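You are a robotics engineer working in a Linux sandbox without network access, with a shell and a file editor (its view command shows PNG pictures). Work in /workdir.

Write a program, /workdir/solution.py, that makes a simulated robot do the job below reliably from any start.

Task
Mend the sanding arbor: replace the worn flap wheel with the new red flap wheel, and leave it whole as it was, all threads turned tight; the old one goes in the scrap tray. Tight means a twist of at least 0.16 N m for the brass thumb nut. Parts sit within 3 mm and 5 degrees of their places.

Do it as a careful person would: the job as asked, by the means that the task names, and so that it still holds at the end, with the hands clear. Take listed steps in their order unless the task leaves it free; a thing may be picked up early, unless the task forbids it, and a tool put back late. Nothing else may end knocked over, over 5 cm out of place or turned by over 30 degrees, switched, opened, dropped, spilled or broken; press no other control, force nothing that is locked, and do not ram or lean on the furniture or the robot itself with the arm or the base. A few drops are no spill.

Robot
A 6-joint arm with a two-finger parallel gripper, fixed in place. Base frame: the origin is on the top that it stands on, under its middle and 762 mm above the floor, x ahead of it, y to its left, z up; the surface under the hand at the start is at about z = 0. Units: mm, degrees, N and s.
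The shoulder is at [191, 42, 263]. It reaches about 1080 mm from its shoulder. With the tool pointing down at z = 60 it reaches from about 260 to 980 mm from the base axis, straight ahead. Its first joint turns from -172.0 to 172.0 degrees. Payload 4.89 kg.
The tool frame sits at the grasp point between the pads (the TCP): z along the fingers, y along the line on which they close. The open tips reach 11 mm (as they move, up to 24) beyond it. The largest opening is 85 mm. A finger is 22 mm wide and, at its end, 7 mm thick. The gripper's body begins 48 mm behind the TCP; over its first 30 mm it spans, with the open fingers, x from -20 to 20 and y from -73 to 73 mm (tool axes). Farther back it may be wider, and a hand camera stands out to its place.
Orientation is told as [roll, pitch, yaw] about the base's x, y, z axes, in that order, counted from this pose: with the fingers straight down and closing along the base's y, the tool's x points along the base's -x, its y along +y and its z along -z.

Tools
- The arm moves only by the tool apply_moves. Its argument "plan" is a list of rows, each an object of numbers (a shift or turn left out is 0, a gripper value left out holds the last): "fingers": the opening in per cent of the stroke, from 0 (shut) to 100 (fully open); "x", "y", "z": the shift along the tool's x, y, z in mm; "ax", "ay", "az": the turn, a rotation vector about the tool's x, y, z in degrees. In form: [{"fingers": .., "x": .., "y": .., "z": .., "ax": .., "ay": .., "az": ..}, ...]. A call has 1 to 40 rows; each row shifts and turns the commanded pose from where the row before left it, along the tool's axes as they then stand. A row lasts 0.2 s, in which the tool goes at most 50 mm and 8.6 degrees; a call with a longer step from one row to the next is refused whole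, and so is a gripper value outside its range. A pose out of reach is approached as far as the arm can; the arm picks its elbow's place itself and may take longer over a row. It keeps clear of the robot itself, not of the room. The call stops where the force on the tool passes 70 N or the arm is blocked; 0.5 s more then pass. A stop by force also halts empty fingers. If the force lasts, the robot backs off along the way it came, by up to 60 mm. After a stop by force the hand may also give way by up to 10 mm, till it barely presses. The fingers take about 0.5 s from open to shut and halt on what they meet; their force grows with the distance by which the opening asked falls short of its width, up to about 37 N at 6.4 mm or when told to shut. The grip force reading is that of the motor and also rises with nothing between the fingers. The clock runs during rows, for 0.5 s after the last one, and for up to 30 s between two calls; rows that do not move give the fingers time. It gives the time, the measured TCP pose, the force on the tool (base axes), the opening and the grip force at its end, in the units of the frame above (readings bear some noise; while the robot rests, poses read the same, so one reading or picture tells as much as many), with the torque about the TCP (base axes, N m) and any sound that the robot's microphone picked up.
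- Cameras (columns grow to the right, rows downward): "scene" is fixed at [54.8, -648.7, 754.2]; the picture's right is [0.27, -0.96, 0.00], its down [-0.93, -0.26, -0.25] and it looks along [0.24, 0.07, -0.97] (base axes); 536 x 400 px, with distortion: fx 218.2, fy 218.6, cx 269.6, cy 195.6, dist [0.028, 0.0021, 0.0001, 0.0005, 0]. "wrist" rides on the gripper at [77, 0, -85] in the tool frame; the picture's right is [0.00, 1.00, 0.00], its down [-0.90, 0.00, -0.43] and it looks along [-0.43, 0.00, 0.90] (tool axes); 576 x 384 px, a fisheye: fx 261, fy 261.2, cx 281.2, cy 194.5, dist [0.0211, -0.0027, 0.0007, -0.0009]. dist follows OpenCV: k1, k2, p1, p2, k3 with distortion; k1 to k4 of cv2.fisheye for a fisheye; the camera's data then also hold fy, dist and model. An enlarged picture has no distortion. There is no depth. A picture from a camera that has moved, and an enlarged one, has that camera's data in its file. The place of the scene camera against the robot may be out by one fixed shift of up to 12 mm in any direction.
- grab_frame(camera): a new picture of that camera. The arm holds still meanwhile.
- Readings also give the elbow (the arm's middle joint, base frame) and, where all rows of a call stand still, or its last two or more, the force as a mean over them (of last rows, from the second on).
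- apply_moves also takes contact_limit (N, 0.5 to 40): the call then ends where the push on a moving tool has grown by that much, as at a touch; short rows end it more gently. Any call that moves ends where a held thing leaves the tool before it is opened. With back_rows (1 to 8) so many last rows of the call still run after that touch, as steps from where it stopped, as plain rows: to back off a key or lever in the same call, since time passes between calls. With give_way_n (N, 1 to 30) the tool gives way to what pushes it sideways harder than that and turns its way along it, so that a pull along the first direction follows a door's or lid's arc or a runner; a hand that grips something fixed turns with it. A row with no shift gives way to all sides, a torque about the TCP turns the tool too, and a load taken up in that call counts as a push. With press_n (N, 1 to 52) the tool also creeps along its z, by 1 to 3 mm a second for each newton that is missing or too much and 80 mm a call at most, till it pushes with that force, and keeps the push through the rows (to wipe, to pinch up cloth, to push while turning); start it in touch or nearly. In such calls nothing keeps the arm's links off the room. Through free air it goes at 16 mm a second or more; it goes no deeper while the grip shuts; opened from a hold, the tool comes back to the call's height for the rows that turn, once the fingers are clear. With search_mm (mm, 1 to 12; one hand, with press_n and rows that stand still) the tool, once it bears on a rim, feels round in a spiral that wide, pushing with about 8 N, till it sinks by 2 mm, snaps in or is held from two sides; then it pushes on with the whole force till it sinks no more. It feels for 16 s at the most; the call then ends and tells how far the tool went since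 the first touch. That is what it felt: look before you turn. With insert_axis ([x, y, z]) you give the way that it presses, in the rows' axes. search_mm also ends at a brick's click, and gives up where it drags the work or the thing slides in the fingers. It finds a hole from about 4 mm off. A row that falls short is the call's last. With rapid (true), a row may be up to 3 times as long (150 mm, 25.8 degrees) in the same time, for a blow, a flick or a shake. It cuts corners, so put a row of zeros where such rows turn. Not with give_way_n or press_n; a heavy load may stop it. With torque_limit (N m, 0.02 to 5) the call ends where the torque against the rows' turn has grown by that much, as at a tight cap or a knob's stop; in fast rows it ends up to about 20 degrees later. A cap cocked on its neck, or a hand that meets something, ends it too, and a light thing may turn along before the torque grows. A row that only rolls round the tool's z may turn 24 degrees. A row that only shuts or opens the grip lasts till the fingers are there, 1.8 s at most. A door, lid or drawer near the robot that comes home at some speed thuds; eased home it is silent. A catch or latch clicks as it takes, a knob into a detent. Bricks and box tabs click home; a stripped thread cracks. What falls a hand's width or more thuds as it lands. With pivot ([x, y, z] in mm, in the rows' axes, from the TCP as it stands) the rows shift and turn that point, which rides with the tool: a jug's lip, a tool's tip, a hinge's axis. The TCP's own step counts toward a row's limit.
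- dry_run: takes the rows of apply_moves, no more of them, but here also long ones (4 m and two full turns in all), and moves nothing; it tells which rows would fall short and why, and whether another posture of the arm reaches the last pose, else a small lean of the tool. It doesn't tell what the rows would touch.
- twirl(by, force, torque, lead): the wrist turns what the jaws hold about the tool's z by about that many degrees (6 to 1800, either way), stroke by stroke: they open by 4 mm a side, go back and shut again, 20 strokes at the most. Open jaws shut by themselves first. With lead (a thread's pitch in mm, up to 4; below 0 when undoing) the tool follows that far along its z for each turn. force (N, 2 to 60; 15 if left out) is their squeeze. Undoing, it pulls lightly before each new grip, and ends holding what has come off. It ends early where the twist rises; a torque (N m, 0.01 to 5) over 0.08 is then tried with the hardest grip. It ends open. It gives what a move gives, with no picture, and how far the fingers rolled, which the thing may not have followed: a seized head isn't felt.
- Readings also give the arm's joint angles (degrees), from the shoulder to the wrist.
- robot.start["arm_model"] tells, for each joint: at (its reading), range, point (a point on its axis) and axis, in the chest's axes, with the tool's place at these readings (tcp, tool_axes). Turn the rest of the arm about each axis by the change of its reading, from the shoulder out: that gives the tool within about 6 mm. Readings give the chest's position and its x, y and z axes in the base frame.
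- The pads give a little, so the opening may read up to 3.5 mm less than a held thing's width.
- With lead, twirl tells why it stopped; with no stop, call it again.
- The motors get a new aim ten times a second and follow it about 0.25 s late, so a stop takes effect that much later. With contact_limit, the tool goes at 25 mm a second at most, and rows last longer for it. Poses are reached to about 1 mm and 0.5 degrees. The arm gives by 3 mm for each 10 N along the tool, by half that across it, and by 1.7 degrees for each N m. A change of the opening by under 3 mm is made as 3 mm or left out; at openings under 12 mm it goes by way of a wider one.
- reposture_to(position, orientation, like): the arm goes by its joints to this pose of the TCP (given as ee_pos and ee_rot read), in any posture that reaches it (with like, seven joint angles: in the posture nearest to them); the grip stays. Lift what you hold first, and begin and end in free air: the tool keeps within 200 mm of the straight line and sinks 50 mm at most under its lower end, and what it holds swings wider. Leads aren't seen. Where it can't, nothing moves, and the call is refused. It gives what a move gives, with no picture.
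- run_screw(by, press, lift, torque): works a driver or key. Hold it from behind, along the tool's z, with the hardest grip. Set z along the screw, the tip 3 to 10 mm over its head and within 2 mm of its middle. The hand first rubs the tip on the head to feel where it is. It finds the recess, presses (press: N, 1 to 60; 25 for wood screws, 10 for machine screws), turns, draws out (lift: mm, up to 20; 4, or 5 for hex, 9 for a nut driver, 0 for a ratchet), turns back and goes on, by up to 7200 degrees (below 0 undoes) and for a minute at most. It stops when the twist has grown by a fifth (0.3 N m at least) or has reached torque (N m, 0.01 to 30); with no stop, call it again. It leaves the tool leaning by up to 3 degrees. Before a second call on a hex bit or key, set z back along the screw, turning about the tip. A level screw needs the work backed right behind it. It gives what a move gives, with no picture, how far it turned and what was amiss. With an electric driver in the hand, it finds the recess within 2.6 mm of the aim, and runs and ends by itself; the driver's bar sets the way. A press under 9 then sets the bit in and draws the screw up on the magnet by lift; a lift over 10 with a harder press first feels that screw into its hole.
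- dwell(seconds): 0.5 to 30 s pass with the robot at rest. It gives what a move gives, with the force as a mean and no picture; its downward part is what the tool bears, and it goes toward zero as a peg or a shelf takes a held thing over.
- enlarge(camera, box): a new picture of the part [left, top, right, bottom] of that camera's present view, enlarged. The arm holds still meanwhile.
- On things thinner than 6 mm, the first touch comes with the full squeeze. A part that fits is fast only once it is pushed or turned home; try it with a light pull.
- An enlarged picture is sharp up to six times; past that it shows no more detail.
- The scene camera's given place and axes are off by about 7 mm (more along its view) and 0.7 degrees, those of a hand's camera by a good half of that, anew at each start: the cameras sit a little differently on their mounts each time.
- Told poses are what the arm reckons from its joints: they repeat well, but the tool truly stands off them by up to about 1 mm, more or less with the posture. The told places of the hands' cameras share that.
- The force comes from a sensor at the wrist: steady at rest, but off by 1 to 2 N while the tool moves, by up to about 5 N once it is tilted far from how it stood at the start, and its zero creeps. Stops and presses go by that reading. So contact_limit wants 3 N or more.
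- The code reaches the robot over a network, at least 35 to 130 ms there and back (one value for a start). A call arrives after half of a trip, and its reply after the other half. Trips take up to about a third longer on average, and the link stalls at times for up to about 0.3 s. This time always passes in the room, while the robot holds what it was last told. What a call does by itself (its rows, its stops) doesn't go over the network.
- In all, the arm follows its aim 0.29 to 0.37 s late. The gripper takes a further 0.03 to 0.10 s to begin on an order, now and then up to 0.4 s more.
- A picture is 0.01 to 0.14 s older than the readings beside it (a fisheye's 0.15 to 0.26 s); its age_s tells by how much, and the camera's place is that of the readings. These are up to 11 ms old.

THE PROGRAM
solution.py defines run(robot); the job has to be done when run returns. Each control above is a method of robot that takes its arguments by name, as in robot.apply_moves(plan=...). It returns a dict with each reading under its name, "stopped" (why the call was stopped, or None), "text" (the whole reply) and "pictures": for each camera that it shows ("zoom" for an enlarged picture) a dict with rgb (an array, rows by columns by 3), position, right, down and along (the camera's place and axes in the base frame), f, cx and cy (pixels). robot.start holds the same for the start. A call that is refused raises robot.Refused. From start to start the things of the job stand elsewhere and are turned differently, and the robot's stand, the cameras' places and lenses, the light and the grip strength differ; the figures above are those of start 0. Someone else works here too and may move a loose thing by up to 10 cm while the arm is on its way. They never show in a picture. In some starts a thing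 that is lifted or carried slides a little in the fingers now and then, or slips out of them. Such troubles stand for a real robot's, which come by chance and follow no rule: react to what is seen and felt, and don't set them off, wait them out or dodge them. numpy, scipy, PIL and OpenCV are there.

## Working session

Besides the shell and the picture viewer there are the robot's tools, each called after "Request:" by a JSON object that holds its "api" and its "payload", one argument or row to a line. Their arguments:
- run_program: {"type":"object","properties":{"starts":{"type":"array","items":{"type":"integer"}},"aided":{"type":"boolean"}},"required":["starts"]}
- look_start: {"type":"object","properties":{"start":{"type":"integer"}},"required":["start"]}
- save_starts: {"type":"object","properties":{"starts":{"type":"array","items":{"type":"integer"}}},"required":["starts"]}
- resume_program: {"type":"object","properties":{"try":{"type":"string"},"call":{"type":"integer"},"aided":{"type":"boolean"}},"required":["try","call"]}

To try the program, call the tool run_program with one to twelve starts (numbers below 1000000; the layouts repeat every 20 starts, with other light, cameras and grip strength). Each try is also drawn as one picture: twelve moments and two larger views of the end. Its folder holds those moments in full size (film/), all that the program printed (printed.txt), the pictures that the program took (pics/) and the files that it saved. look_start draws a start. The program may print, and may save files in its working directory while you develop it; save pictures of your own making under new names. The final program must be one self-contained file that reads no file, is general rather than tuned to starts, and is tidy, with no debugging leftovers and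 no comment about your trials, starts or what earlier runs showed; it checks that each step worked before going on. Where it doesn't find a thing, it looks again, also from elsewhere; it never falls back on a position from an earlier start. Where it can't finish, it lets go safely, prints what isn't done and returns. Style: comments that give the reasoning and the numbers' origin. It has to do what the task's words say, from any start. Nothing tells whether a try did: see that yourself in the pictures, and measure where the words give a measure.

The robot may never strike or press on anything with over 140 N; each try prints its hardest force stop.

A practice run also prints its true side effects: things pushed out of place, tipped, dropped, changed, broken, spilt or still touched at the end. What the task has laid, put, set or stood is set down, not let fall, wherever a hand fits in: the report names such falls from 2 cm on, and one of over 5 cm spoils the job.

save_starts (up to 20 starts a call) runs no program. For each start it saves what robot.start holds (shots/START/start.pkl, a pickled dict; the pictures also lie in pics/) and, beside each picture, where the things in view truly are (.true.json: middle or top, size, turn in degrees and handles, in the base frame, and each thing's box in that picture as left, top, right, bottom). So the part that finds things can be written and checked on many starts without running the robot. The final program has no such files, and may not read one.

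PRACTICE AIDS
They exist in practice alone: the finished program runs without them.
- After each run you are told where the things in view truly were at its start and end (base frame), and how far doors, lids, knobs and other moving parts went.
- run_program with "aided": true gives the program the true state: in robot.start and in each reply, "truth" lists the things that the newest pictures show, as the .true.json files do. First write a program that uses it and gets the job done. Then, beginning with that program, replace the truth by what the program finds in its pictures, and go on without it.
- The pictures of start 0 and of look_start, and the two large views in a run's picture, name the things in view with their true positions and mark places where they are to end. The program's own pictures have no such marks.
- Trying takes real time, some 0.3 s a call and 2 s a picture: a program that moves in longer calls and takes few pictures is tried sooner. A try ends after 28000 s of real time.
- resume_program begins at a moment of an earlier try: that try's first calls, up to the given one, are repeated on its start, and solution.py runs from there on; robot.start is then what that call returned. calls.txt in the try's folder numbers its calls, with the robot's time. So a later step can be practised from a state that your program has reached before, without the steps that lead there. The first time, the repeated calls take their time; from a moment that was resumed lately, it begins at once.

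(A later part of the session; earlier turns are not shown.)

```bash
cd /workdir && sed -n 275,380p dev/p4_job.py; cat dev/hook.py dev/h_stress.py dev/h_flip.py dev/sum.py; tail -5 solution.py
```

```text
    def enough(pose):
        """The score that a single look must reach; a part on its side shows fewer lines."""
        return SEEN if abs(pose.axis[2]) > 0.7 else 0.6 * SEEN

    def measure_in_hand(self):
        """Where the held part is in the tool's axes; it may have slid since the last look."""
        arm, part, last = self.arm, self.held, self.in_hand
        guess = last.carried_by(arm.tcp, arm.axes)
        view = arm.look(part.middle(guess), part.radius + 12)

        def belief(pose):
            # The pads centre the part and square it; along and about them it is free to slide.
            local = pose.seen_from(arm.tcp, arm.axes)
            shift = part.middle(local) - part.middle(last)
            return np.r_[shift[0] / 4, part.middle(local)[1] / 0.7, shift[2] / 1.2,
                         np.degrees(local.axis - last.axis) / [4, 1.5, 4]]

        pose = find_level(part, view, guess, 10, belief)
        if pose.score < self.enough(last):
            raise Setback(f"the {part.name} doesn't sit in the fingers as it should")
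        self.in_hand = pose.seen_from(arm.tcp, arm.axes)

    # ------------------------------------------------------------ picking up and setting down

    def clutter(self, part, view, centre, half):
        """A tree of the points that other things cover: those that the view shows on the mat, and the known parts."""
        points = self.bench.clutter(view, centre, half, None if part is self.held else part.corners(self.where[part]))
        known = [other.middle(pose) + circle(other.radius, 24) for other, pose in self.where.items()
                 if other is not part and other not in self.stack]
        return cKDTree(np.vstack([points, *known])[:, :2])

    def room(self, tcp, axes, opening, clutter):
        """The hand's clearance in a pose, up to the 12 mm that are enough."""
        points = tcp + hand_points(round(opening)) @ axes.T
        if (points[:, 2] - MAT_TOP * self.bench.on_mat(points)).min() < -0.5:
            return -1000
        return min(self.bench.clearance(points, clutter, self.stack_top()), 12)

    def choose(self, options):
        """The best of some (merit, tcp, axes, ...) that the arm can come down to; its wrist's joints reach out by 70 mm."""
        arm = self.arm
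        arm.withdraw(CLEAR)
        for merit, tcp, axes, *rest in sorted(options, key=lambda option: -option[0]):
            joints = arm.posture(tcp, axes) if merit > -500 else None
            if joints is None:
                continue
            wrist = arm.chain(joints)[0][4:6]
            if wrist[:, 2].min() < 100 or self.bench.clearance(wrist, None, self.stack_top()) < 80:
                continue
            if arm.posture(tcp + 70 * UP, axes) is not None and arm.can(tcp, axes, CLEAR):
                return tcp, axes, *rest
        raise Setback("the hand has no way to get there")

    def grip_point(self, part, pose, axes):
        """The TCP and the width of a grip; the finger tips' lowest corner stays 1.5 mm above what the part is on."""
        height, width, bite = part.tilted_grip if pose.tilt > 12 else part.grip
        tips = pose.at(height) + axes[:, 2] * bite
        under = max(part.lowest(pose), MAT_TOP * self.bench.on_mat(tips + circle(width / 2 + 16, 8)).any())
        tips[2] = max(tips[2], under + 1.5 + 11 * abs(axes[2, 0]))
        return tips - axes[:, 2] * tip_reach(width), width

    def look_round(self, part, pose):
        """The clutter round a part, seen from right above it."""
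        bench, middle = self.bench, part.middle(pose)
        x, y, _ = bench.local(middle)
        with contextlib.suppress(Setback):
            self.travel(bench.place(min(x + 60, bench.half[0] - 60), y, CLEAR + 15), opening=85)
        return self.clutter(part, self.arm.look(), middle, 110)

    def plan_grip(self, part, pose, clutter):
        """A grip across the part, and if possible along its axis: the hand's axes, its opening and its room."""
        bench, options = self.bench, []
        heading = np.degrees(np.arctan2(pose.axis[1], pose.axis[0])) if abs(pose.axis[2]) < 0.98 else bench.yaw
        for yaw, pitch in itertools.product(heading + np.arange(0, 360, 10), range(PITCHES[0], 41, 4)):
            axes = hand_down(yaw, pitch)
            skew, lean = abs(90 - angle(axes[:, 1], pose.axis)), part.upright_pitch(pose.axis @ axes)
            if skew > 15:
                continue
            tcp, width = self.grip_point(part, pose, axes)
            tried = sum(abs(wrap(2 * (yaw - other))) < 50 for other in self.blocked_yaws)
            cost = 0.02 * abs(wrap(yaw - bench.yaw)) + 1.2 * skew + 0.05 * abs(pitch) + 15 * tried
            # Best is a grip that can go straight to the arbor; next, one that the hand can set upright.
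            cost += 0.3 * min(abs(lean), 6) + 5 * (abs(lean) > 5) + 0.3 * abs(lean - np.clip(lean, -30, 55))
            # The fingers need room all the way as they shut, or they would take the tray's wall along.
            rooms = [self.room(tcp, axes, width + slack, clutter) for slack in (0, 9, 18)]
            for slack, room in ((9, min(rooms[:2])), (18, min(rooms))):
                options.append((0.6 * room + 10 * min(room, 0) + 0.6 * slack - cost, tcp, axes, width + slack, room))
        return self.choose(options)[1:]

    def nudge(self, part, pose, clutter):
        """Draw a part out of a tight spot by 20 mm, with the shut fingers bearing lightly on its top."""
        arm, middle = self.arm, part.middle(pose)
        way = max(circle(20, 16), key=lambda way: self.bench.clearance(middle + [way], clutter, self.stack_top()))
        options = []
        for yaw, share in itertools.product(self.bench.yaw + np.arange(-90, 91, 15), (0, 0.2, 0.4)):
            tcp = at_height(middle + share * way, part.highest(pose) + tip_reach(0))
            options.append((self.room(tcp, hand_down(yaw), 0, clutter) - 8 * share, tcp, hand_down(yaw)))
        tcp, axes = self.choose(options)
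        self.travel(at_height(tcp, CLEAR), axes, opening=0)
        arm.move(tcp + 6 * UP, step=10, contact_limit=5)
        if arm.move(tcp - 12 * UP, step=1.5, contact_limit=3):
            arm.move(arm.tcp + way, step=2.5, press_n=4)
        arm.rise(CLEAR)
        self.blocked_yaws = []

    def lower_hand(self, part, tcp):


# ================================================================ development hook
import pickle as _pk, sys as _sys, time as _time, traceback as _tb
_LOG = open('log.txt', 'w'); _REC = []; _S = dict(n=0, truth=[], t=0)
def _log(*a): print(*a, file=_LOG, flush=True)
def _f(v, k=1): return '[' + ' '.join(f'{x:.{k}f}' for x in v) + ']'
def _who(d=2):
    f = _sys._getframe(d); out = []
    while f and len(out) < 2:
        n = f.f_code.co_name
        if n not in ('rows', 'move', 'look', 'note', 'call', 'wrapped', '<lambda>', 'travel', 'rise', 'settle'): out.append(n)
        f = f.f_back
    return '<'.join(out)
def _true(name):
    for t in _S['truth']:
        if t['name'] == name and 'centre' in t: return f"TRUE {t['centre']} y{t['yaw']} t{t['tilt']}".replace('.0', '').replace(',', '')
    return ''
class _Spy:
    def __init__(s, r):
        s._r = r; s.Refused = r.Refused; s.start = {k: v for k, v in r.start.items() if k != 'truth'}
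    def __getattr__(s, name):
        def call(**kw):
            if 'before' in _S: _S['before'](s, name, kw)
            r = getattr(s._r, name)(**kw); _S['n'] += 1
            if r.get('truth'): _S['truth'] = r['truth']
            for p in r.get('pictures', {}).values(): p['n'] = _S['n']; p['truth'] = r.get('truth')
            if 'ee_pos' in r:
                _S['t'] = r['t']
                o = ' '.join(f'{k}={v}' for k, v in kw.items() if k not in ('plan', 'position', 'like'))
                _log(_S['n'], r['t'], name[:5], _who(), _f(r['ee_pos']), _f(r['ee_rot']), 'F', _f(r.get('mean force', r['ft_force'])), 'Mz', r['moment'][2], 'w', r['gripper_width'], o,
                     r.get('fingers rolled', ''), r.get('the tool went since the first touch', ''), (r['stopped'] or '').split(';')[0][:90], r.get('sound', ''))
            return r
        return call
def _pack(v):
    cv2.imwrite('v%03d.png' % v.data.get('n', 0), v.rgb[..., ::-1])
    return dict({k: x for k, x in v.data.items() if k != 'rgb'}, hand=v.hand, mount=_S['job'].arm.mount)
def _wrap_fit(name):
    fn = globals()[name]
    def wrapped(shape, views, guess, *a):
        t0 = _time.process_time(); p = fn(shape, views, guess, *a)
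        if _who() .startswith('calibrate'): return p
        vs = views if isinstance(views, list) else [views]
        _log('    FIT', _who(), shape.name, [v.data.get('n') for v in vs], 'mid', _f(shape.middle(p)), 'axis', _f(np.degrees(p.axis[:2])), 't%.1f' % p.tilt, 'score %.2f' % p.score, _true(shape.name), '%.1fs' % (_time.process_time() - t0))
        g = guess[0] if isinstance(guess, list) else guess
        _REC.append(dict(who=_who(), part=shape.name, views=[_pack(v) for v in vs], guess=(g.foot, g.axis) if isinstance(g, Pose) else g, fit=(p.foot, p.axis, p.score)))
        _pk.dump(_REC, open('fits.pkl', 'wb'))
        return p
    globals()[name] = wrapped
_wrap_fit('find_level'); _wrap_fit('find_any')
_cal = calibrate
def calibrate(*a):
    m, p, miss = _cal(*a); _log('    CAL', _f(m, 2), _f(p.foot), '%.2f miss %.2f' % (p.score, miss), _true(NUT.name)); return m, p, miss
_init = Job.__init__
def _job_init(s, robot): _init(s, robot); _S['job'] = s
Job.__init__ = _job_init
_print = print
def print(*a, **k):
    _print(*a, **k)
    if 'file' not in k: _print('PRINT', *a, file=_LOG, flush=True)
_run = run
def run(robot):
    try: _run(_Spy(robot))
    except Exception:
        _log(_tb.format_exc()); _print('CRASH', _tb.format_exc().splitlines()[-1])

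# ---- dev: toss parts again and again, and fetch them upright to a free spot
import random as _rnd
def print(*a, **k):
    if 'file' in k: _print(*a, **k)
    else: _print('PRINT', *a, file=_LOG, flush=True)
_plan = Job.plan_grip
def _plan_grip(s, part, pose, clutter):
    r = _plan(s, part, pose, clutter); _log('    GRIP', part.name, 'yaw %.0f' % yaw_of(r[0]), 'pitch %.0f' % np.degrees(np.arcsin(r[0][2, 0])), 'open', r[1], 'room %.1f' % r[2]); return r
Job.plan_grip = _plan_grip
def _toss(s, r):
    arm, b, part = s.arm, s.bench, s.held
    mode = r.choice(_MODES)
    s.arm.withdraw(CLEAR)
    way = np.zeros(3); low = False
    if mode == 'flip':
        axes = hand_down(b.yaw + 180, r.uniform(55, 75)); spot = b.arbor + b.axes @ [r.uniform(70, 110), r.uniform(-60, 100), r.uniform(165, 171)]
    elif mode in ('edge', 'fling'):
        axes = hand_down(b.yaw + r.uniform(-60, 60)); spot = b.arbor + ring(r.uniform(8, 75), r.uniform(0, 6.28), 175)
        if mode == 'fling': way = ring(40, r.uniform(0, 6.28), 0) @ axes
    elif mode == 'rim':
        axes = hand_down(b.yaw + r.uniform(-60, 60)); spot = b.tray + b.axes @ [r.uniform(-85, 85), r.uniform(50, 95), 150]
    elif mode == 'blue':
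        axes = hand_down(b.yaw + r.uniform(-60, 60)); spot = b.arbor + b.axes @ [-45, 190, 0] + ring(r.uniform(25, 50), r.uniform(-2, 2) + np.radians(b.yaw), 130)
    elif mode == 'side':
        axes = hand_down(b.yaw + 180 + r.uniform(-50, 50), 70); spot = b.arbor + b.axes @ [r.uniform(60, 90), r.uniform(-120, 60), 150]
    s.travel(spot, axes)
    row = dict(zip('xyz', map(float, way)))
    _log('TOSS', mode, part.name)
    arm.rows([dict(row, fingers=min(100., (arm.opening + 15) / .85)), row, {}, {}, {'fingers': 0}, {}, {}, {}])
_MODES = ['flip', 'edge', 'fling', 'rim', 'rim', 'blue', 'side']
def _steps(s):
    def good(part, pose): return part.off_upright(pose) < 5 and s.aside(part, pose) and part not in s.fallen
    def cycle():
        r = _rnd.Random(int(s.bench.arbor[0] * 1000 + s.bench.arbor[1] * 100))
        for part in (NUT, FLANGE, FLANGE, RED, WORN, FLANGE, NUT, FLANGE):
            done = []
            def deliver():
                if done: return s.park()
                done.append(_S['t']); _toss(s, r)
            s.bring(part, lambda part, pose: bool(done) and good(part, pose), deliver)
            s.survey()
            _log('CYCLE', part.name, '%.0f s' % (_S['t'] - done[0]), *[_true(n)[5:] for n in ('scrap tray', 'blue flap wheel', 'arbor holder')])
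    return [('bench', s.find_bench), ('arbor', s.find_arbor), ('cycle', cycle)]
Job.steps = _steps

# ---- dev: throw parts into odd poses
import random as _rnd
_park = Job.park
_done = {}
def _odd_park(s):
    part = s.held; k = _done.get(part, 0); _done[part] = k + 1
    if k or not s.arm.laden: return _park(s)
    _toss(s)
def _toss(s):
    arm, b, part = s.arm, s.bench, s.held
    r = _rnd.Random(int(arm.tcp[0] * 10 + arm.tcp[2] * 1000 + b.arbor[1] * 100))
    mode = r.choice(['flip', 'flip', 'edge', 'fling'])
    if mode == 'flip':
        axes = hand_down(b.yaw + 180, r.uniform(55, 75)); spot = b.arbor + b.axes @ [r.uniform(70, 110), r.uniform(-60, 100), r.uniform(185, 200)]
    else:
        axes = hand_down(b.yaw + r.uniform(-60, 60)); spot = b.arbor + ring(r.uniform(8, 55), r.uniform(0, 6.28), 175)
    s.travel(spot, axes)
    way = ring(40, r.uniform(0, 6.28), 0) @ axes if mode == 'fling' else np.zeros(3)
    row = dict(zip('xyz', map(float, way)))
    _log('TOSS', mode, part.name)
    arm.rows([dict(row, fingers=min(100., (arm.opening + 15) / .85)), row, {}, {}, {'fingers': 0}, {}, {}, {}])
Job.park = _odd_park
_scrap = Job.scrap
def _odd_scrap(s):
    k = _done.get(s.held, 0); _done[s.held] = k + 1
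    return _scrap(s) if k else _toss(s)
Job.scrap = _odd_scrap
_mount = Job.mount
def _odd_mount(s):
    if s.held is RED and RED not in _done:
        _done[RED] = 1; return _toss(s)
    return _mount(s)
Job.mount = _odd_mount
import glob,re,sys
for f in sorted(glob.glob(f'runs/{sys.argv[1]}*/log.txt')):
    print('==',f[5:-8]); out=''; first=False
    for i,l in enumerate(open(f)):
        if l.startswith('TOSS'): out=f'{i}: '+l.split()[1]+' '+l.split()[-2][:4]+l.split()[-1][:3]; first=True; skip=True
        elif l.startswith('PRINT'):
            if out and skip and 'slipped' in l: skip=False; continue
            t=l[6:].strip()
            for k,v in (('slipped','slip'),('tight spot','NUDGE'),('met something','MET'),('closed to','CLOSED'),('no longer','gone'),('no way','NOWAY'),('own way','OWNWAY'),("doesn't sit",'SIT'),('in the way of','INWAY')):
                if k in t: t=v
            if out: out+=' '+t[:70]
            else: print('  ',t[:70])
        elif 'GRIP' in l and out: out+=' g(%s,%s)'%(l.split()[-5],l.split()[-1])
        elif 'FIT inspect' in l and out:
            sc=float(re.search(r'score (\S+)',l)[1]); m=re.search(r'TRUE \[.* (\S+)\] y\S+ t(\d+)',l)
            out+=(' [z%s t%s]'%(m[1],m[2]) if m else ' [?]') if sc>0.27 else '.'
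        elif l.startswith('CYCLE'): print('  ',out,re.search(r'\d+ s',l)[0]); out=''; last=l
        elif 'Traceback' in l or 'Error' in l: print('  ',l.strip())
    if out: print('  ',out[:900])
            s.bring(part, lambda part, pose: bool(done) and good(part, pose), deliver)
            s.survey()
            _log('CYCLE', part.name, '%.0f s' % (_S['t'] - done[0]), *[_true(n)[5:] for n in ('scrap tray', 'blue flap wheel', 'arbor holder')])
    return [('bench', s.find_bench), ('arbor', s.find_arbor), ('cycle', cycle)]
Job.steps = _steps
```

Request:
{"api": "run_program", "payload": {
  "starts": [101,102,104,105,109,112,114,118],
  "aided": true
}}

```text
start 101: the program ran to its end; ended at 1903 s after 1153 calls; force stops 0; side effects: none; picture: runs/028_start101/film.png
truly, at the start (base frame, mm): red flap wheel middle [255.0, -381.0, 27.0], turned 31.0 degrees; clamping flange middle [195.0, -620.0, 111.0], turned -90.0 degrees; brass thumb nut middle [195.0, -620.0, 125.0], turned -90.0 degrees; worn flap wheel middle [195.0, -620.0, 89.0], turned -90.0 degrees; scrap tray top [195.0, -825.0, 16.0], turned -90.0 degrees; arbor holder middle [195.0, -620.0, 69.0], turned -90.0 degrees; blue flap wheel middle [150.0, -430.0, 27.0], turned -90.0 degrees; flap wheel board middle [250.0, -620.0, 15.0], turned -90.0 degrees
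truly, at the end (base frame, mm): red flap wheel middle [312.0, -659.0, 27.0], turned -148.0 degrees; clamping flange middle [175.0, -530.0, 19.0], turned 45.0 degrees; brass thumb nut middle [326.0, -540.0, 20.0], turned -75.0 degrees; worn flap wheel middle [326.0, -447.0, 27.0], turned 138.0 degrees; scrap tray top [195.0, -825.0, 16.0], turned -90.0 degrees; arbor holder middle [195.0, -620.0, 69.0], turned -90.0 degrees; flap wheel board middle [250.0, -620.0, 15.0], turned -90.0 degrees; scrap tray middle [195.0, -825.0, 30.0], turned -90.0 degrees; blue flap wheel middle [150.0, -430.0, 27.0], turned -90.0 degrees; flap wheel leaflet middle [497.0, -627.0, 143.0], turned -91.0 degrees
truly, parts that move: extraction switch turns from 0 (shut) to 90 (open) degrees: 0 at the start, 0 to 0 on the way, 0 at the end; drill power switch turns from 0 (shut) to 90 (open) degrees: 0 at the start, 0 to 0 on the way, 0 at the end

start 102: the program ran to its end; ended at 1349 s after 813 calls; force stops 0; side effects: wheel flange was dropped, not set down; wheel new was dropped, not set down; wheel nut was dropped, not set down; picture: runs/028_start102/film.png
truly, at the start (base frame, mm): red flap wheel middle [356.0, -620.0, 27.0], turned 122.0 degrees; clamping flange middle [245.0, -720.0, 111.0], turned -90.0 degrees; brass thumb nut middle [245.0, -720.0, 125.0], turned -90.0 degrees; worn flap wheel middle [245.0, -720.0, 89.0], turned -90.0 degrees; scrap tray top [245.0, -925.0, 16.0], turned -90.0 degrees; blue flap wheel middle [200.0, -530.0, 27.0], turned -90.0 degrees; arbor holder middle [245.0, -720.0, 69.0], turned -90.0 degrees; flap wheel board middle [300.0, -720.0, 15.0], turned -90.0 degrees
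truly, at the end (base frame, mm): red flap wheel middle [367.0, -702.0, 27.0], turned -64.0 degrees; clamping flange middle [218.0, -611.0, 19.0], turned 37.0 degrees; brass thumb nut middle [278.0, -476.0, 20.0], turned -159.0 degrees; worn flap wheel middle [382.0, -586.0, 27.0], turned -90.0 degrees; scrap tray top [245.0, -925.0, 16.0], turned -90.0 degrees; arbor holder middle [245.0, -720.0, 69.0], turned -90.0 degrees; flap wheel board middle [300.0, -720.0, 15.0], turned -90.0 degrees; blue flap wheel middle [200.0, -530.0, 27.0], turned -90.0 degrees; flap wheel leaflet middle [544.0, -676.0, 143.0], turned -89.0 degrees; scrap tray middle [245.0, -925.0, 30.0], turned -90.0 degrees; plywood strip middle [598.0, -803.0, 576.0], turned -90.0 degrees
truly, parts that move: extraction switch turns from 0 (shut) to 90 (open) degrees: 0 at the start, 0 to 0 on the way, 0 at the end; drill power switch turns from 0 (shut) to 90 (open) degrees: 0 at the start, 0 to 0 on the way, 0 at the end

start 104: the program ran to its end; ended at 2167 s after 1295 calls; force stops 0; side effects: wheel nut was dropped, not set down; wheel flange was dropped, not set down; picture: runs/028_start104/film.png
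truly, at the start (base frame, mm): red flap wheel middle [316.0, -450.0, 27.0], turned 103.0 degrees; clamping flange middle [195.0, -670.0, 111.0], turned -90.0 degrees; brass thumb nut middle [195.0, -670.0, 125.0], turned -90.0 degrees; worn flap wheel middle [195.0, -670.0, 89.0], turned -90.0 degrees; scrap tray top [195.0, -875.0, 16.0], turned -90.0 degrees; blue flap wheel middle [150.0, -480.0, 27.0], turned -90.0 degrees; arbor holder middle [195.0, -670.0, 69.0], turned -90.0 degrees
truly, at the end (base frame, mm): red flap wheel middle [313.0, -634.0, 27.0], turned -13.0 degrees; clamping flange middle [293.0, -639.0, 49.0], turned 89.0 degrees; brass thumb nut middle [237.0, -559.0, 20.0], turned 14.0 degrees; worn flap wheel middle [326.0, -529.0, 27.0], turned -66.0 degrees; scrap tray top [195.0, -877.0, 16.0], turned -90.0 degrees; arbor holder middle [195.0, -671.0, 69.0], turned -90.0 degrees; flap wheel board middle [250.0, -670.0, 15.0], turned -90.0 degrees; scrap tray middle [195.0, -877.0, 30.0], turned -90.0 degrees; blue flap wheel middle [150.0, -481.0, 27.0], turned -90.0 degrees; flap wheel leaflet middle [489.0, -670.0, 143.0], turned -90.0 degrees
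truly, parts that move: extraction switch turns from 0 (shut) to 90 (open) degrees: 0 at the start, 0 to 0 on the way, 0 at the end; drill power switch turns from 0 (shut) to 90 (open) degrees: 0 at the start, 0 to 0 on the way, 0 at the end

start 105: the program ran to its end; ended at 1222 s after 713 calls; force stops 0; side effects: wheel flange was dropped, not set down; wheel nut was dropped, not set down; wheel new was dropped, not set down; picture: runs/028_start105/film.png
truly, at the start (base frame, mm): red flap wheel middle [93.0, -657.0, 25.0], turned -164.0 degrees; clamping flange middle [195.0, -670.0, 111.0], turned -90.0 degrees; brass thumb nut middle [195.0, -670.0, 125.0], turned -90.0 degrees; worn flap wheel middle [195.0, -670.0, 89.0], turned -90.0 degrees; scrap tray top [195.0, -875.0, 16.0], turned -90.0 degrees; blue flap wheel middle [150.0, -480.0, 27.0], turned -90.0 degrees; flap wheel leaflet middle [490.0, -670.0, 143.0], turned -90.0 degrees; arbor holder middle [195.0, -670.0, 69.0], turned -90.0 degrees; flap wheel board middle [250.0, -670.0, 15.0], turned -90.0 degrees; extraction switch middle [475.0, -352.0, 46.0], turned to 0.0 degrees (shut 0.0, open 90.0); drill bit middle [350.0, -219.0, 65.0], turned -90.0 degrees; drill power switch middle [475.0, -268.0, 46.0], turned to 0.0 degrees (shut 0.0, open 90.0); plywood strip middle [544.0, -765.0, 576.0], turned -91.0 degrees; drill bit middle [350.0, -167.0, 65.0], turned -90.0 degrees
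truly, at the end (base frame, mm): red flap wheel middle [318.0, -431.0, 27.0], turned -150.0 degrees; clamping flange middle [140.0, -572.0, 19.0], turned 53.0 degrees; brass thumb nut middle [291.0, -612.0, 20.0], turned 136.0 degrees; worn flap wheel middle [307.0, -715.0, 27.0], turned 116.0 degrees; scrap tray top [195.0, -875.0, 16.0], turned -90.0 degrees; arbor holder middle [195.0, -669.0, 69.0], turned -90.0 degrees; flap wheel board middle [250.0, -670.0, 15.0], turned -90.0 degrees; blue flap wheel middle [150.0, -480.0, 27.0], turned -90.0 degrees; flap wheel leaflet middle [490.0, -670.0, 143.0], turned -90.0 degrees; scrap tray middle [195.0, -875.0, 30.0], turned -90.0 degrees; plywood strip middle [544.0, -765.0, 576.0], turned -91.0 degrees
truly, parts that move: extraction switch turns from 0 (shut) to 90 (open) degrees: 0 at the start, 0 to 0 on the way, 0 at the end; drill power switch turns from 0 (shut) to 90 (open) degrees: 0 at the start, 0 to 0 on the way, 0 at the end

start 109: the program ran to its end; ended at 1690 s after 1025 calls; force stops 0; side effects: wheel flange was dropped, not set down; wheel new was dropped, not set down; wheel nut was dropped, not set down; picture: runs/028_start109/film.png
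truly, at the start (base frame, mm): red flap wheel middle [320.0, -504.0, 27.0], turned 106.0 degrees; clamping flange middle [245.0, -620.0, 111.0], turned -90.0 degrees; brass thumb nut middle [245.0, -620.0, 125.0], turned -90.0 degrees; worn flap wheel middle [245.0, -620.0, 89.0], turned -90.0 degrees; scrap tray top [245.0, -825.0, 16.0], turned -90.0 degrees
truly, at the end (base frame, mm): red flap wheel middle [356.0, -517.0, 27.0], turned 41.0 degrees; clamping flange middle [377.0, -391.0, 19.0], turned 18.0 degrees; brass thumb nut middle [259.0, -510.0, 20.0], turned -32.0 degrees; worn flap wheel middle [387.0, -716.0, 27.0], turned 157.0 degrees; scrap tray top [245.0, -826.0, 16.0], turned -90.0 degrees; arbor holder middle [245.0, -619.0, 69.0], turned -90.0 degrees; flap wheel board middle [300.0, -620.0, 15.0], turned -90.0 degrees; blue flap wheel middle [200.0, -430.0, 27.0], turned -90.0 degrees; flap wheel leaflet middle [544.0, -595.0, 143.0], turned -90.0 degrees; scrap tray middle [245.0, -826.0, 30.0], turned -90.0 degrees
truly, parts that move: drill power switch turns from 0 (shut) to 90 (open) degrees: 0 at the start, 0 to 0 on the way, 0 at the end; extraction switch turns from 0 (shut) to 90 (open) degrees: 0 at the start, 0 to 0 on the way, 0 at the end

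start 112: the program ran to its end; ended at 1727 s after 1065 calls; force stops 0; side effects: wheel nut was dropped, not set down; wheel flange was dropped, not set down; picture: runs/028_start112/film.png
truly, at the start (base frame, mm): red flap wheel middle [3.0, -732.0, 27.0], turned 8.0 degrees; clamping flange middle [95.0, -720.0, 111.0], turned -90.0 degrees; brass thumb nut middle [95.0, -720.0, 125.0], turned -90.0 degrees; worn flap wheel middle [95.0, -720.0, 89.0], turned -90.0 degrees; scrap tray top [95.0, -925.0, 16.0], turned -90.0 degrees
truly, at the end (base frame, mm): red flap wheel middle [214.0, -660.0, 27.0], turned 27.0 degrees; clamping flange middle [51.0, -623.0, 19.0], turned -24.0 degrees; brass thumb nut middle [135.0, -619.0, 20.0], turned 26.0 degrees; worn flap wheel middle [242.0, -530.0, 27.0], turned -46.0 degrees; scrap tray top [200.0, -623.0, 46.0], turned 22.0 degrees; flap wheel leaflet middle [389.0, -720.0, 143.0], turned -90.0 degrees; flap wheel board middle [150.0, -720.0, 15.0], turned -90.0 degrees; scrap tray middle [200.0, -623.0, 60.0], turned 22.0 degrees; arbor holder middle [95.0, -720.0, 69.0], turned -90.0 degrees; blue flap wheel middle [50.0, -530.0, 27.0], turned -90.0 degrees; extraction switch middle [375.0, -402.0, 46.0], turned to 0.0 degrees (shut 0.0, open 90.0); plywood strip middle [451.0, -779.0, 576.0], turned -92.0 degrees
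truly, parts that move: drill power switch turns from 0 (shut) to 90 (open) degrees: 0 at the start, 0 to 0 on the way, 0 at the end; extraction switch turns from 0 (shut) to 90 (open) degrees: 0 at the start, 0 to 0 on the way, 0 at the end

start 114: the program ran to its end; ended at 1412 s after 833 calls; force stops 0; side effects: none; picture: runs/028_start114/film.png
truly, at the start (base frame, mm): red flap wheel middle [210.0, -504.0, 27.0], turned -29.0 degrees; clamping flange middle [95.0, -670.0, 111.0], turned -90.0 degrees; brass thumb nut middle [95.0, -670.0, 125.0], turned -90.0 degrees; worn flap wheel middle [95.0, -670.0, 89.0], turned -90.0 degrees; scrap tray top [95.0, -875.0, 16.0], turned -90.0 degrees; blue flap wheel middle [50.0, -480.0, 27.0], turned -90.0 degrees; arbor holder middle [95.0, -670.0, 69.0], turned -90.0 degrees; flap wheel board middle [150.0, -670.0, 15.0], turned -90.0 degrees
truly, at the end (base frame, mm): red flap wheel middle [210.0, -504.0, 27.0], turned -29.0 degrees; clamping flange middle [243.0, -692.0, 19.0], turned -81.0 degrees; brass thumb nut middle [108.0, -566.0, 20.0], turned -155.0 degrees; worn flap wheel middle [95.0, -670.0, 89.0], turned -90.0 degrees; scrap tray top [95.0, -875.0, 16.0], turned -90.0 degrees; flap wheel board middle [150.0, -670.0, 15.0], turned -90.0 degrees; flap wheel leaflet middle [395.0, -768.0, 143.0], turned -90.0 degrees; arbor holder middle [95.0, -670.0, 69.0], turned -90.0 degrees; scrap tray middle [95.0, -875.0, 30.0], turned -90.0 degrees; blue flap wheel middle [50.0, -480.0, 27.0], turned -90.0 degrees; extraction switch middle [375.0, -352.0, 46.0], turned to 0.0 degrees (shut 0.0, open 90.0)
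truly, parts that move: extraction switch turns from 0 (shut) to 90 (open) degrees: 0 at the start, 0 to 0 on the way, 0 at the end; drill power switch turns from 0 (shut) to 90 (open) degrees: 0 at the start, 0 to 0 on the way, 0 at the end

start 118: the program ran to its end; ended at 725 s after 341 calls; force stops 0; side effects: none; picture: runs/028_start118/film.png
truly, at the start (base frame, mm): red flap wheel middle [84.0, 552.0, 27.0], turned -122.0 degrees; clamping flange middle [265.0, 612.0, 111.0], turned 45.0 degrees; brass thumb nut middle [265.0, 612.0, 125.0], turned 45.0 degrees; worn flap wheel middle [265.0, 612.0, 89.0], turned 45.0 degrees; scrap tray top [410.0, 757.0, 16.0], turned 45.0 degrees
truly, at the end (base frame, mm): red flap wheel middle [84.0, 552.0, 27.0], turned -122.0 degrees; clamping flange middle [265.0, 611.0, 111.0], turned 45.0 degrees; brass thumb nut middle [416.0, 688.0, 31.0], turned 150.0 degrees; worn flap wheel middle [265.0, 611.0, 89.0], turned 45.0 degrees; scrap tray top [411.0, 756.0, 16.0], turned 45.0 degrees; scrap tray middle [411.0, 756.0, 30.0], turned 45.0 degrees; arbor holder middle [265.0, 611.0, 69.0], turned 45.0 degrees; flap wheel board middle [226.0, 650.0, 15.0], turned 45.0 degrees; flap wheel leaflet middle [57.0, 820.0, 143.0], turned 45.0 degrees
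truly, parts that move: extraction switch turns from 0 (shut) to 90 (open) degrees: 0 at the start, 0 to 0 on the way, 0 at the end; drill power switch turns from 0 (shut) to 90 (open) degrees: 0 at the start, 0 to 0 on the way, 0 at the end
```

```bash
cd /workdir && python dev/sum.py 028
```

```text
== 028_start101
   33: rim thumnut [z27 t90] g(-8,-0.4) [z20 t0] 71 s
   78: edge clamfla.. [z19 t0] g(0,12.0) [z19 t0] 77 s
   gone
   148: rim clamfla [z54 t0] g(0,6.2) [z19 t0] 51 s
   195: rim flapwhe [z41 t90] g(24,0.9) MET [z41 t90] g(-32,0.6) [z27 t180] g(-40,12.0) slip [z27 t180] g(-40,12.0) [z41 t90] g(-32,12.0) [z27 t0] 238 s
   317: fling flapwhe. [z35 t162] g(-16,12.0) [z27 t180] 68 s
   369: edge clamfla [z19 t180] [z19 t180] g(-40,2.0) gone [z19 t180] [z19 t180] g(-40,1.8) CLOSED [z19 t180] [z19 t180] g(-40,1.9) CLOSED [z19 t180] [z19 t180] g(-40,1.8) CLOSED [z19 t180] [z19 t180] g(-40,2.1) CLOSED [z19 t180] [z19 t180] g(-40,1.9) CLOSED [z19 t180] [z19 t180] g(-40,2.0) CLOSED [z19 t180] [z19 t180] g(-40,1.7) CLOSED [z19 t180] [z19 t180] g(-40,1.8) CLOSED [z19 t180] [z19 t180] g(-40,1.4) CLOSED [z19 t180] [z19 t180] g(-40,2.1) CLOSED [z19 t180] [z19 t180] g(-40,1.6) CLOSED [z19 t180] [z19 t180] g(-40,2.1) CLOSED [z19 t180] [z19 t180] g(-40,1.4) CLOSED [z19 t180] [z19 t180] g(-40,1.5) CLOSED [z19 t180] [z19 t180] g(-40,1.3) CLOSED [z19 t180] [z19 t180] g(-40,1.7) CLOSED [z19 t180] [z19 t180] g(-40,1.7) CLOSED [z19 t180] [z19 t180] g(-40,2.2) CLOSED [z19 t180] [z19 t180] g(-40,1.4) CLOSED [z19 t180] [z19 t180] g(-40,1.5) CLOSED [z19 t180] [z19 t180] g(-40,1.3) CLOSED [z19
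== 028_start102
   32: flip thumnut [z20 t0] g(0,12.0) slip [z20 t0] g(0,12.0) [z20 t0] 90 s
   slip
    74 s
   141: blue clamfla [z25 t124] g(-28,8.4) [z19 t0] 75 s
   192: fling flapwhe. [z41 t90] [z41 t90] g(-20,-1.7) NUDGE [z41 t90] [z41 t90] g(-20,0.7) slip [z27 t0] g(0,12.0) [z27 t0] 152 s
   274: rim flapwhe [z41 t90] [z41 t90] g(8,11.0) [z27 t0] 78 s
   324: flip clamfla [z19 t0] g(0,7.7) [z19 t0] 66 s
   371: blue thumnut [z20 t180] g(0,12.0) [z20 t180] 53 s
   417: blue clamfla [z19 t180] g(-24,7.9) gone [z19 t180] g(-24,7.9) [z19 t180] g(-40,9.4) [z19 t180] g(-36,8.8) [z19 t180] g(-36,10.2) [z19 t180] g(-32,11.1) [z19 t180] g(-40,9.0) [z19 t0] 355 s
   The arbor has the red wheel, its nut is tight, and the worn wheel lies
== 028_start104
   29: rim thumnut. [z20 t0] g(0,9.8) [z20 t0] 83 s
   77: side clamfla [z19 t0] g(0,12.0) [z19 t0] 66 s
   125: edge clamfla.. [z19 t0] g(0,12.0) [z19 t0] 88 s
   179: blue flapwhe [z41 t90] [z41 t90] [z41 t90] g(-36,6.4) [z27 t0] 100 s
   232: blue flapwhe [z41 t34]... [z41 t34]...... [z41 t34] g(32,12.0) [z27 t0] 172 s
   318: side clamfla [z19 t0] g(0,3.1) [z19 t0] 70 s
   366: flip thumnut [z20 t0] g(0,12.0) gone. [z20 t0] g(0,12.0) [z20 t0] 98 s
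   428: fling clamfla.... [z49 t0] [z49 t0] g(-40,1.8) gone [z49 t0] [z49 t0] g(-40,1.8) CLOSED [z49 t0] [z49 t0] g(-40,2.0) CLOSED [z49 t0] [z49 t0] g(-40,1.7) gone [z49 t0] [z49 t0] g(-40,1.7) CLOSED [z49 t0] [z49 t0] g(-40,1.9) CLOSED [z49 t0] [z49 t0] g(-40,1.4) CLOSED [z49 t0] [z49 t0] g(-40,1.6) CLOSED [z49 t0] [z49 t0] g(-40,2.0) CLOSED [z49 t0] [z49 t0] g(-40,2.0) CLOSED [z49 t0] [z49 t0] g(-40,2.1) CLOSED [z49 t0] [z49 t0] g(-40,1.9) CLOSED [z49 t0] [z49 t0] g(-40,1.3) CLOSED [z49 t0] [z49 t0] g(-40,1.4) CLOSED [z49 t0] [z49 t0] g(-40,1.6) CLOSED [z49 t0] [z49 t0] g(-40,2.0) CLOSED [z49 t0] [z49 t0] g(-40,2.2) CLOSED [z49 t0] [z49 t0] g(-40,1.1) CLOSED [z49 t0] [z49 t0] g(-40,1.0) CLOSED [z49 t0] [z49 t0] g(-40,1.4) CLOSED [z49 t0] [z49 t0] g(-40,1.3) CLOSED [z49 t0] [z49 t0] g(-40,1.8) CLOSED [z49 t0] [z49 t0] g(-40,2.1) CLOSED Stopped: the clamping flange couldn't be put in its p
== 028_start105
   29: fling thumnut [z20 t0] g(-4,11.6) [z20 t0] 61 s
   71: side clamfla [z19 t0] g(0,12.0) [z19 t0] 68 s
   120: rim clamfla. [z19 t0] g(0,1.9) [z19 t0] 88 s
   173: fling flapwhe [z27 t180] g(-32,12.0) [z41 t90] g(-12,12.0) [z27 t0] 120 s
   238: side flapwhe [z27 t0] g(0,5.3) [z27 t0] 73 s
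   285: side clamfla [z19 t0] g(0,8.5) [z19 t0] 72 s
   334: rim thumnut [z20 t180] g(-24,4.9) gone [z20 t180] g(0,5.6) [z20 t180] g(-40,11.3) [z27 t90] g(-32,10.8) [z20 t0] 183 s
   439: side clamfla. [z19 t180] g(-16,11.7) [z19 t180] g(-40,12.0) [z19 t0] 139 s
   The arbor has the red wheel, its nut is tight, and the worn wheel lies
== 028_start109
   34: edge thumnut [z20 t180] g(-36,-1.7) NUDGE [z20 t180] g(-40,-1.5) NUDGE [z20 t180] g(-40,1.4) [z27 t90] g(-28,12.0) [z20 t0] 172 s
   125: flip clamfla [z19 t0] g(0,12.0) [z19 t0] 61 s
   173: fling clamfla.... [z19 t180] g(-8,0.8) [z19 t180] g(-40,12.0) [z19 t180] g(-40,12.0) [z19 t0] 210 s
   278: fling flapwhe. [z27 t180] g(-40,12.0) [z41 t90] [z41 t90] g(-4,12.0) [z27 t0] 146 s
   351: rim flapwhe [z41 t90] [z41 t90] g(40,-1.0) NUDGE [z41 t90] [z41 t90] g(40,-0.1) [z27 t180] 122 s
   417: rim clamfla [z19 t180] g(-40,4.3) [z19 t0] 67 s
   467: edge thumnut [z20 t0] g(0,-1.1) NUDGE [z20 t0] g(12,-0.9) [z20 t0] 94 s
   526: rim clamfla [z19 t0] g(24,0.1) slip [z19 t180] g(-40,12.0) [z19 t180] g(-40,12.0) [z19 t180] g(-40,12.0) [z19 t180] g(-40,12.0) [z19 t180] g(-40,12.0) [z19 t180] g(-40,12.0) [z19 t180] g(-40,12.0) [z19 t0] 412 s
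   The arbor has the red wheel, its nut is tight, and the worn wheel lies
== 028_start112
   34: rim thumnut [z20 t0] g(0,2.1) slip [z20 t0] g(0,2.8) [z20 t0] 117 s
   95: rim clamfla [z54 t0] g(0,6.1) [z19 t0] 58 s
   143: edge clamfla [z59 t0] g(0,0.5) [z19 t0] 48 s
   191: rim flapwhe [z41 t90] g(-4,-1.2) NUDGE [z41 t90] g(-32,-0.3) [z27 t0] 94 s
   249: rim flapwhe. [z15 t180] g(0,12.0) [z27 t180] 82 s
   301: flip clamfla [z49 t0] g(0,3.7) slip. [z19 t180] g(-28,5.9) [z19 t180] g(-40,12.0) [z19 t0] 171 s
   393: flip thumnut [z27 t90] [z27 t90] g(8,-1.2) NUDGE [z27 t90] g(-40,-3.4) the hand didn't get to its goal; looking again [z27 t90] g(-32,-3.5) NUDGE [z27 t90] g(8,0.1) CLOSED [z27 t90] g(-32,0.3) INWAY INWAY INWAY INWAY INWAY slip [z20 t0] g(-4,-1.7) NUDGE [z20 t0] g(-4,-1.7) NUDGE [z20 t0] [z20 t0] g(-4,-1.7) NUDGE........... [z20 t0] [z20 t0]................. [z20 t0] [z20 t0]...... Stopped: the brass thumb nut wasn't found. Not done: cycle.
== 028_start114
   29: fling thumnut. [z60 t0] g(-28,2.0) [z20 t0] 72 s
   81: blue clamfla [z19 t180] g(-40,12.0) [z19 t180] g(-40,12.0) [z19 t180] g(-40,12.0) [z19 t180] g(-40,12.0) [z19 t180] g(-40,12.0) [z19 t180] g(-40,12.0) [z19 t180] g(-40,12.0) [z19 t180] g(-40,12.0) [z19 t180] g(-40,12.0) [z19 t180] g(-40,12.0) [z19 t180] g(-40,12.0) [z19 t180] g(-40,12.0) [z19 t180] g(-40,12.0) [z19 t180] g(-40,12.0) [z19 t180] g(-40,12.0) [z19 t180] g(-40,12.0) [z19 t180] g(-40,12.0) [z19 t180] g(-40,12.0) [z19 t180] g(-40,12.0) [z19 t180] g(-40,12.0) [z19 t180] g(-40,12.0) [z19 t180] g(-40,12.0) [z19 t180] g(-40,12.0) Stopped: the clamping flange couldn't be put in its place. Not done: c
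== 028_start118
   29: rim thumnut. [z31 t90].................. [z31 t90]. [z31 t90].................. [z31 t90] Stopped: the brass thumb nut wasn't found. Not done: cycle.
```

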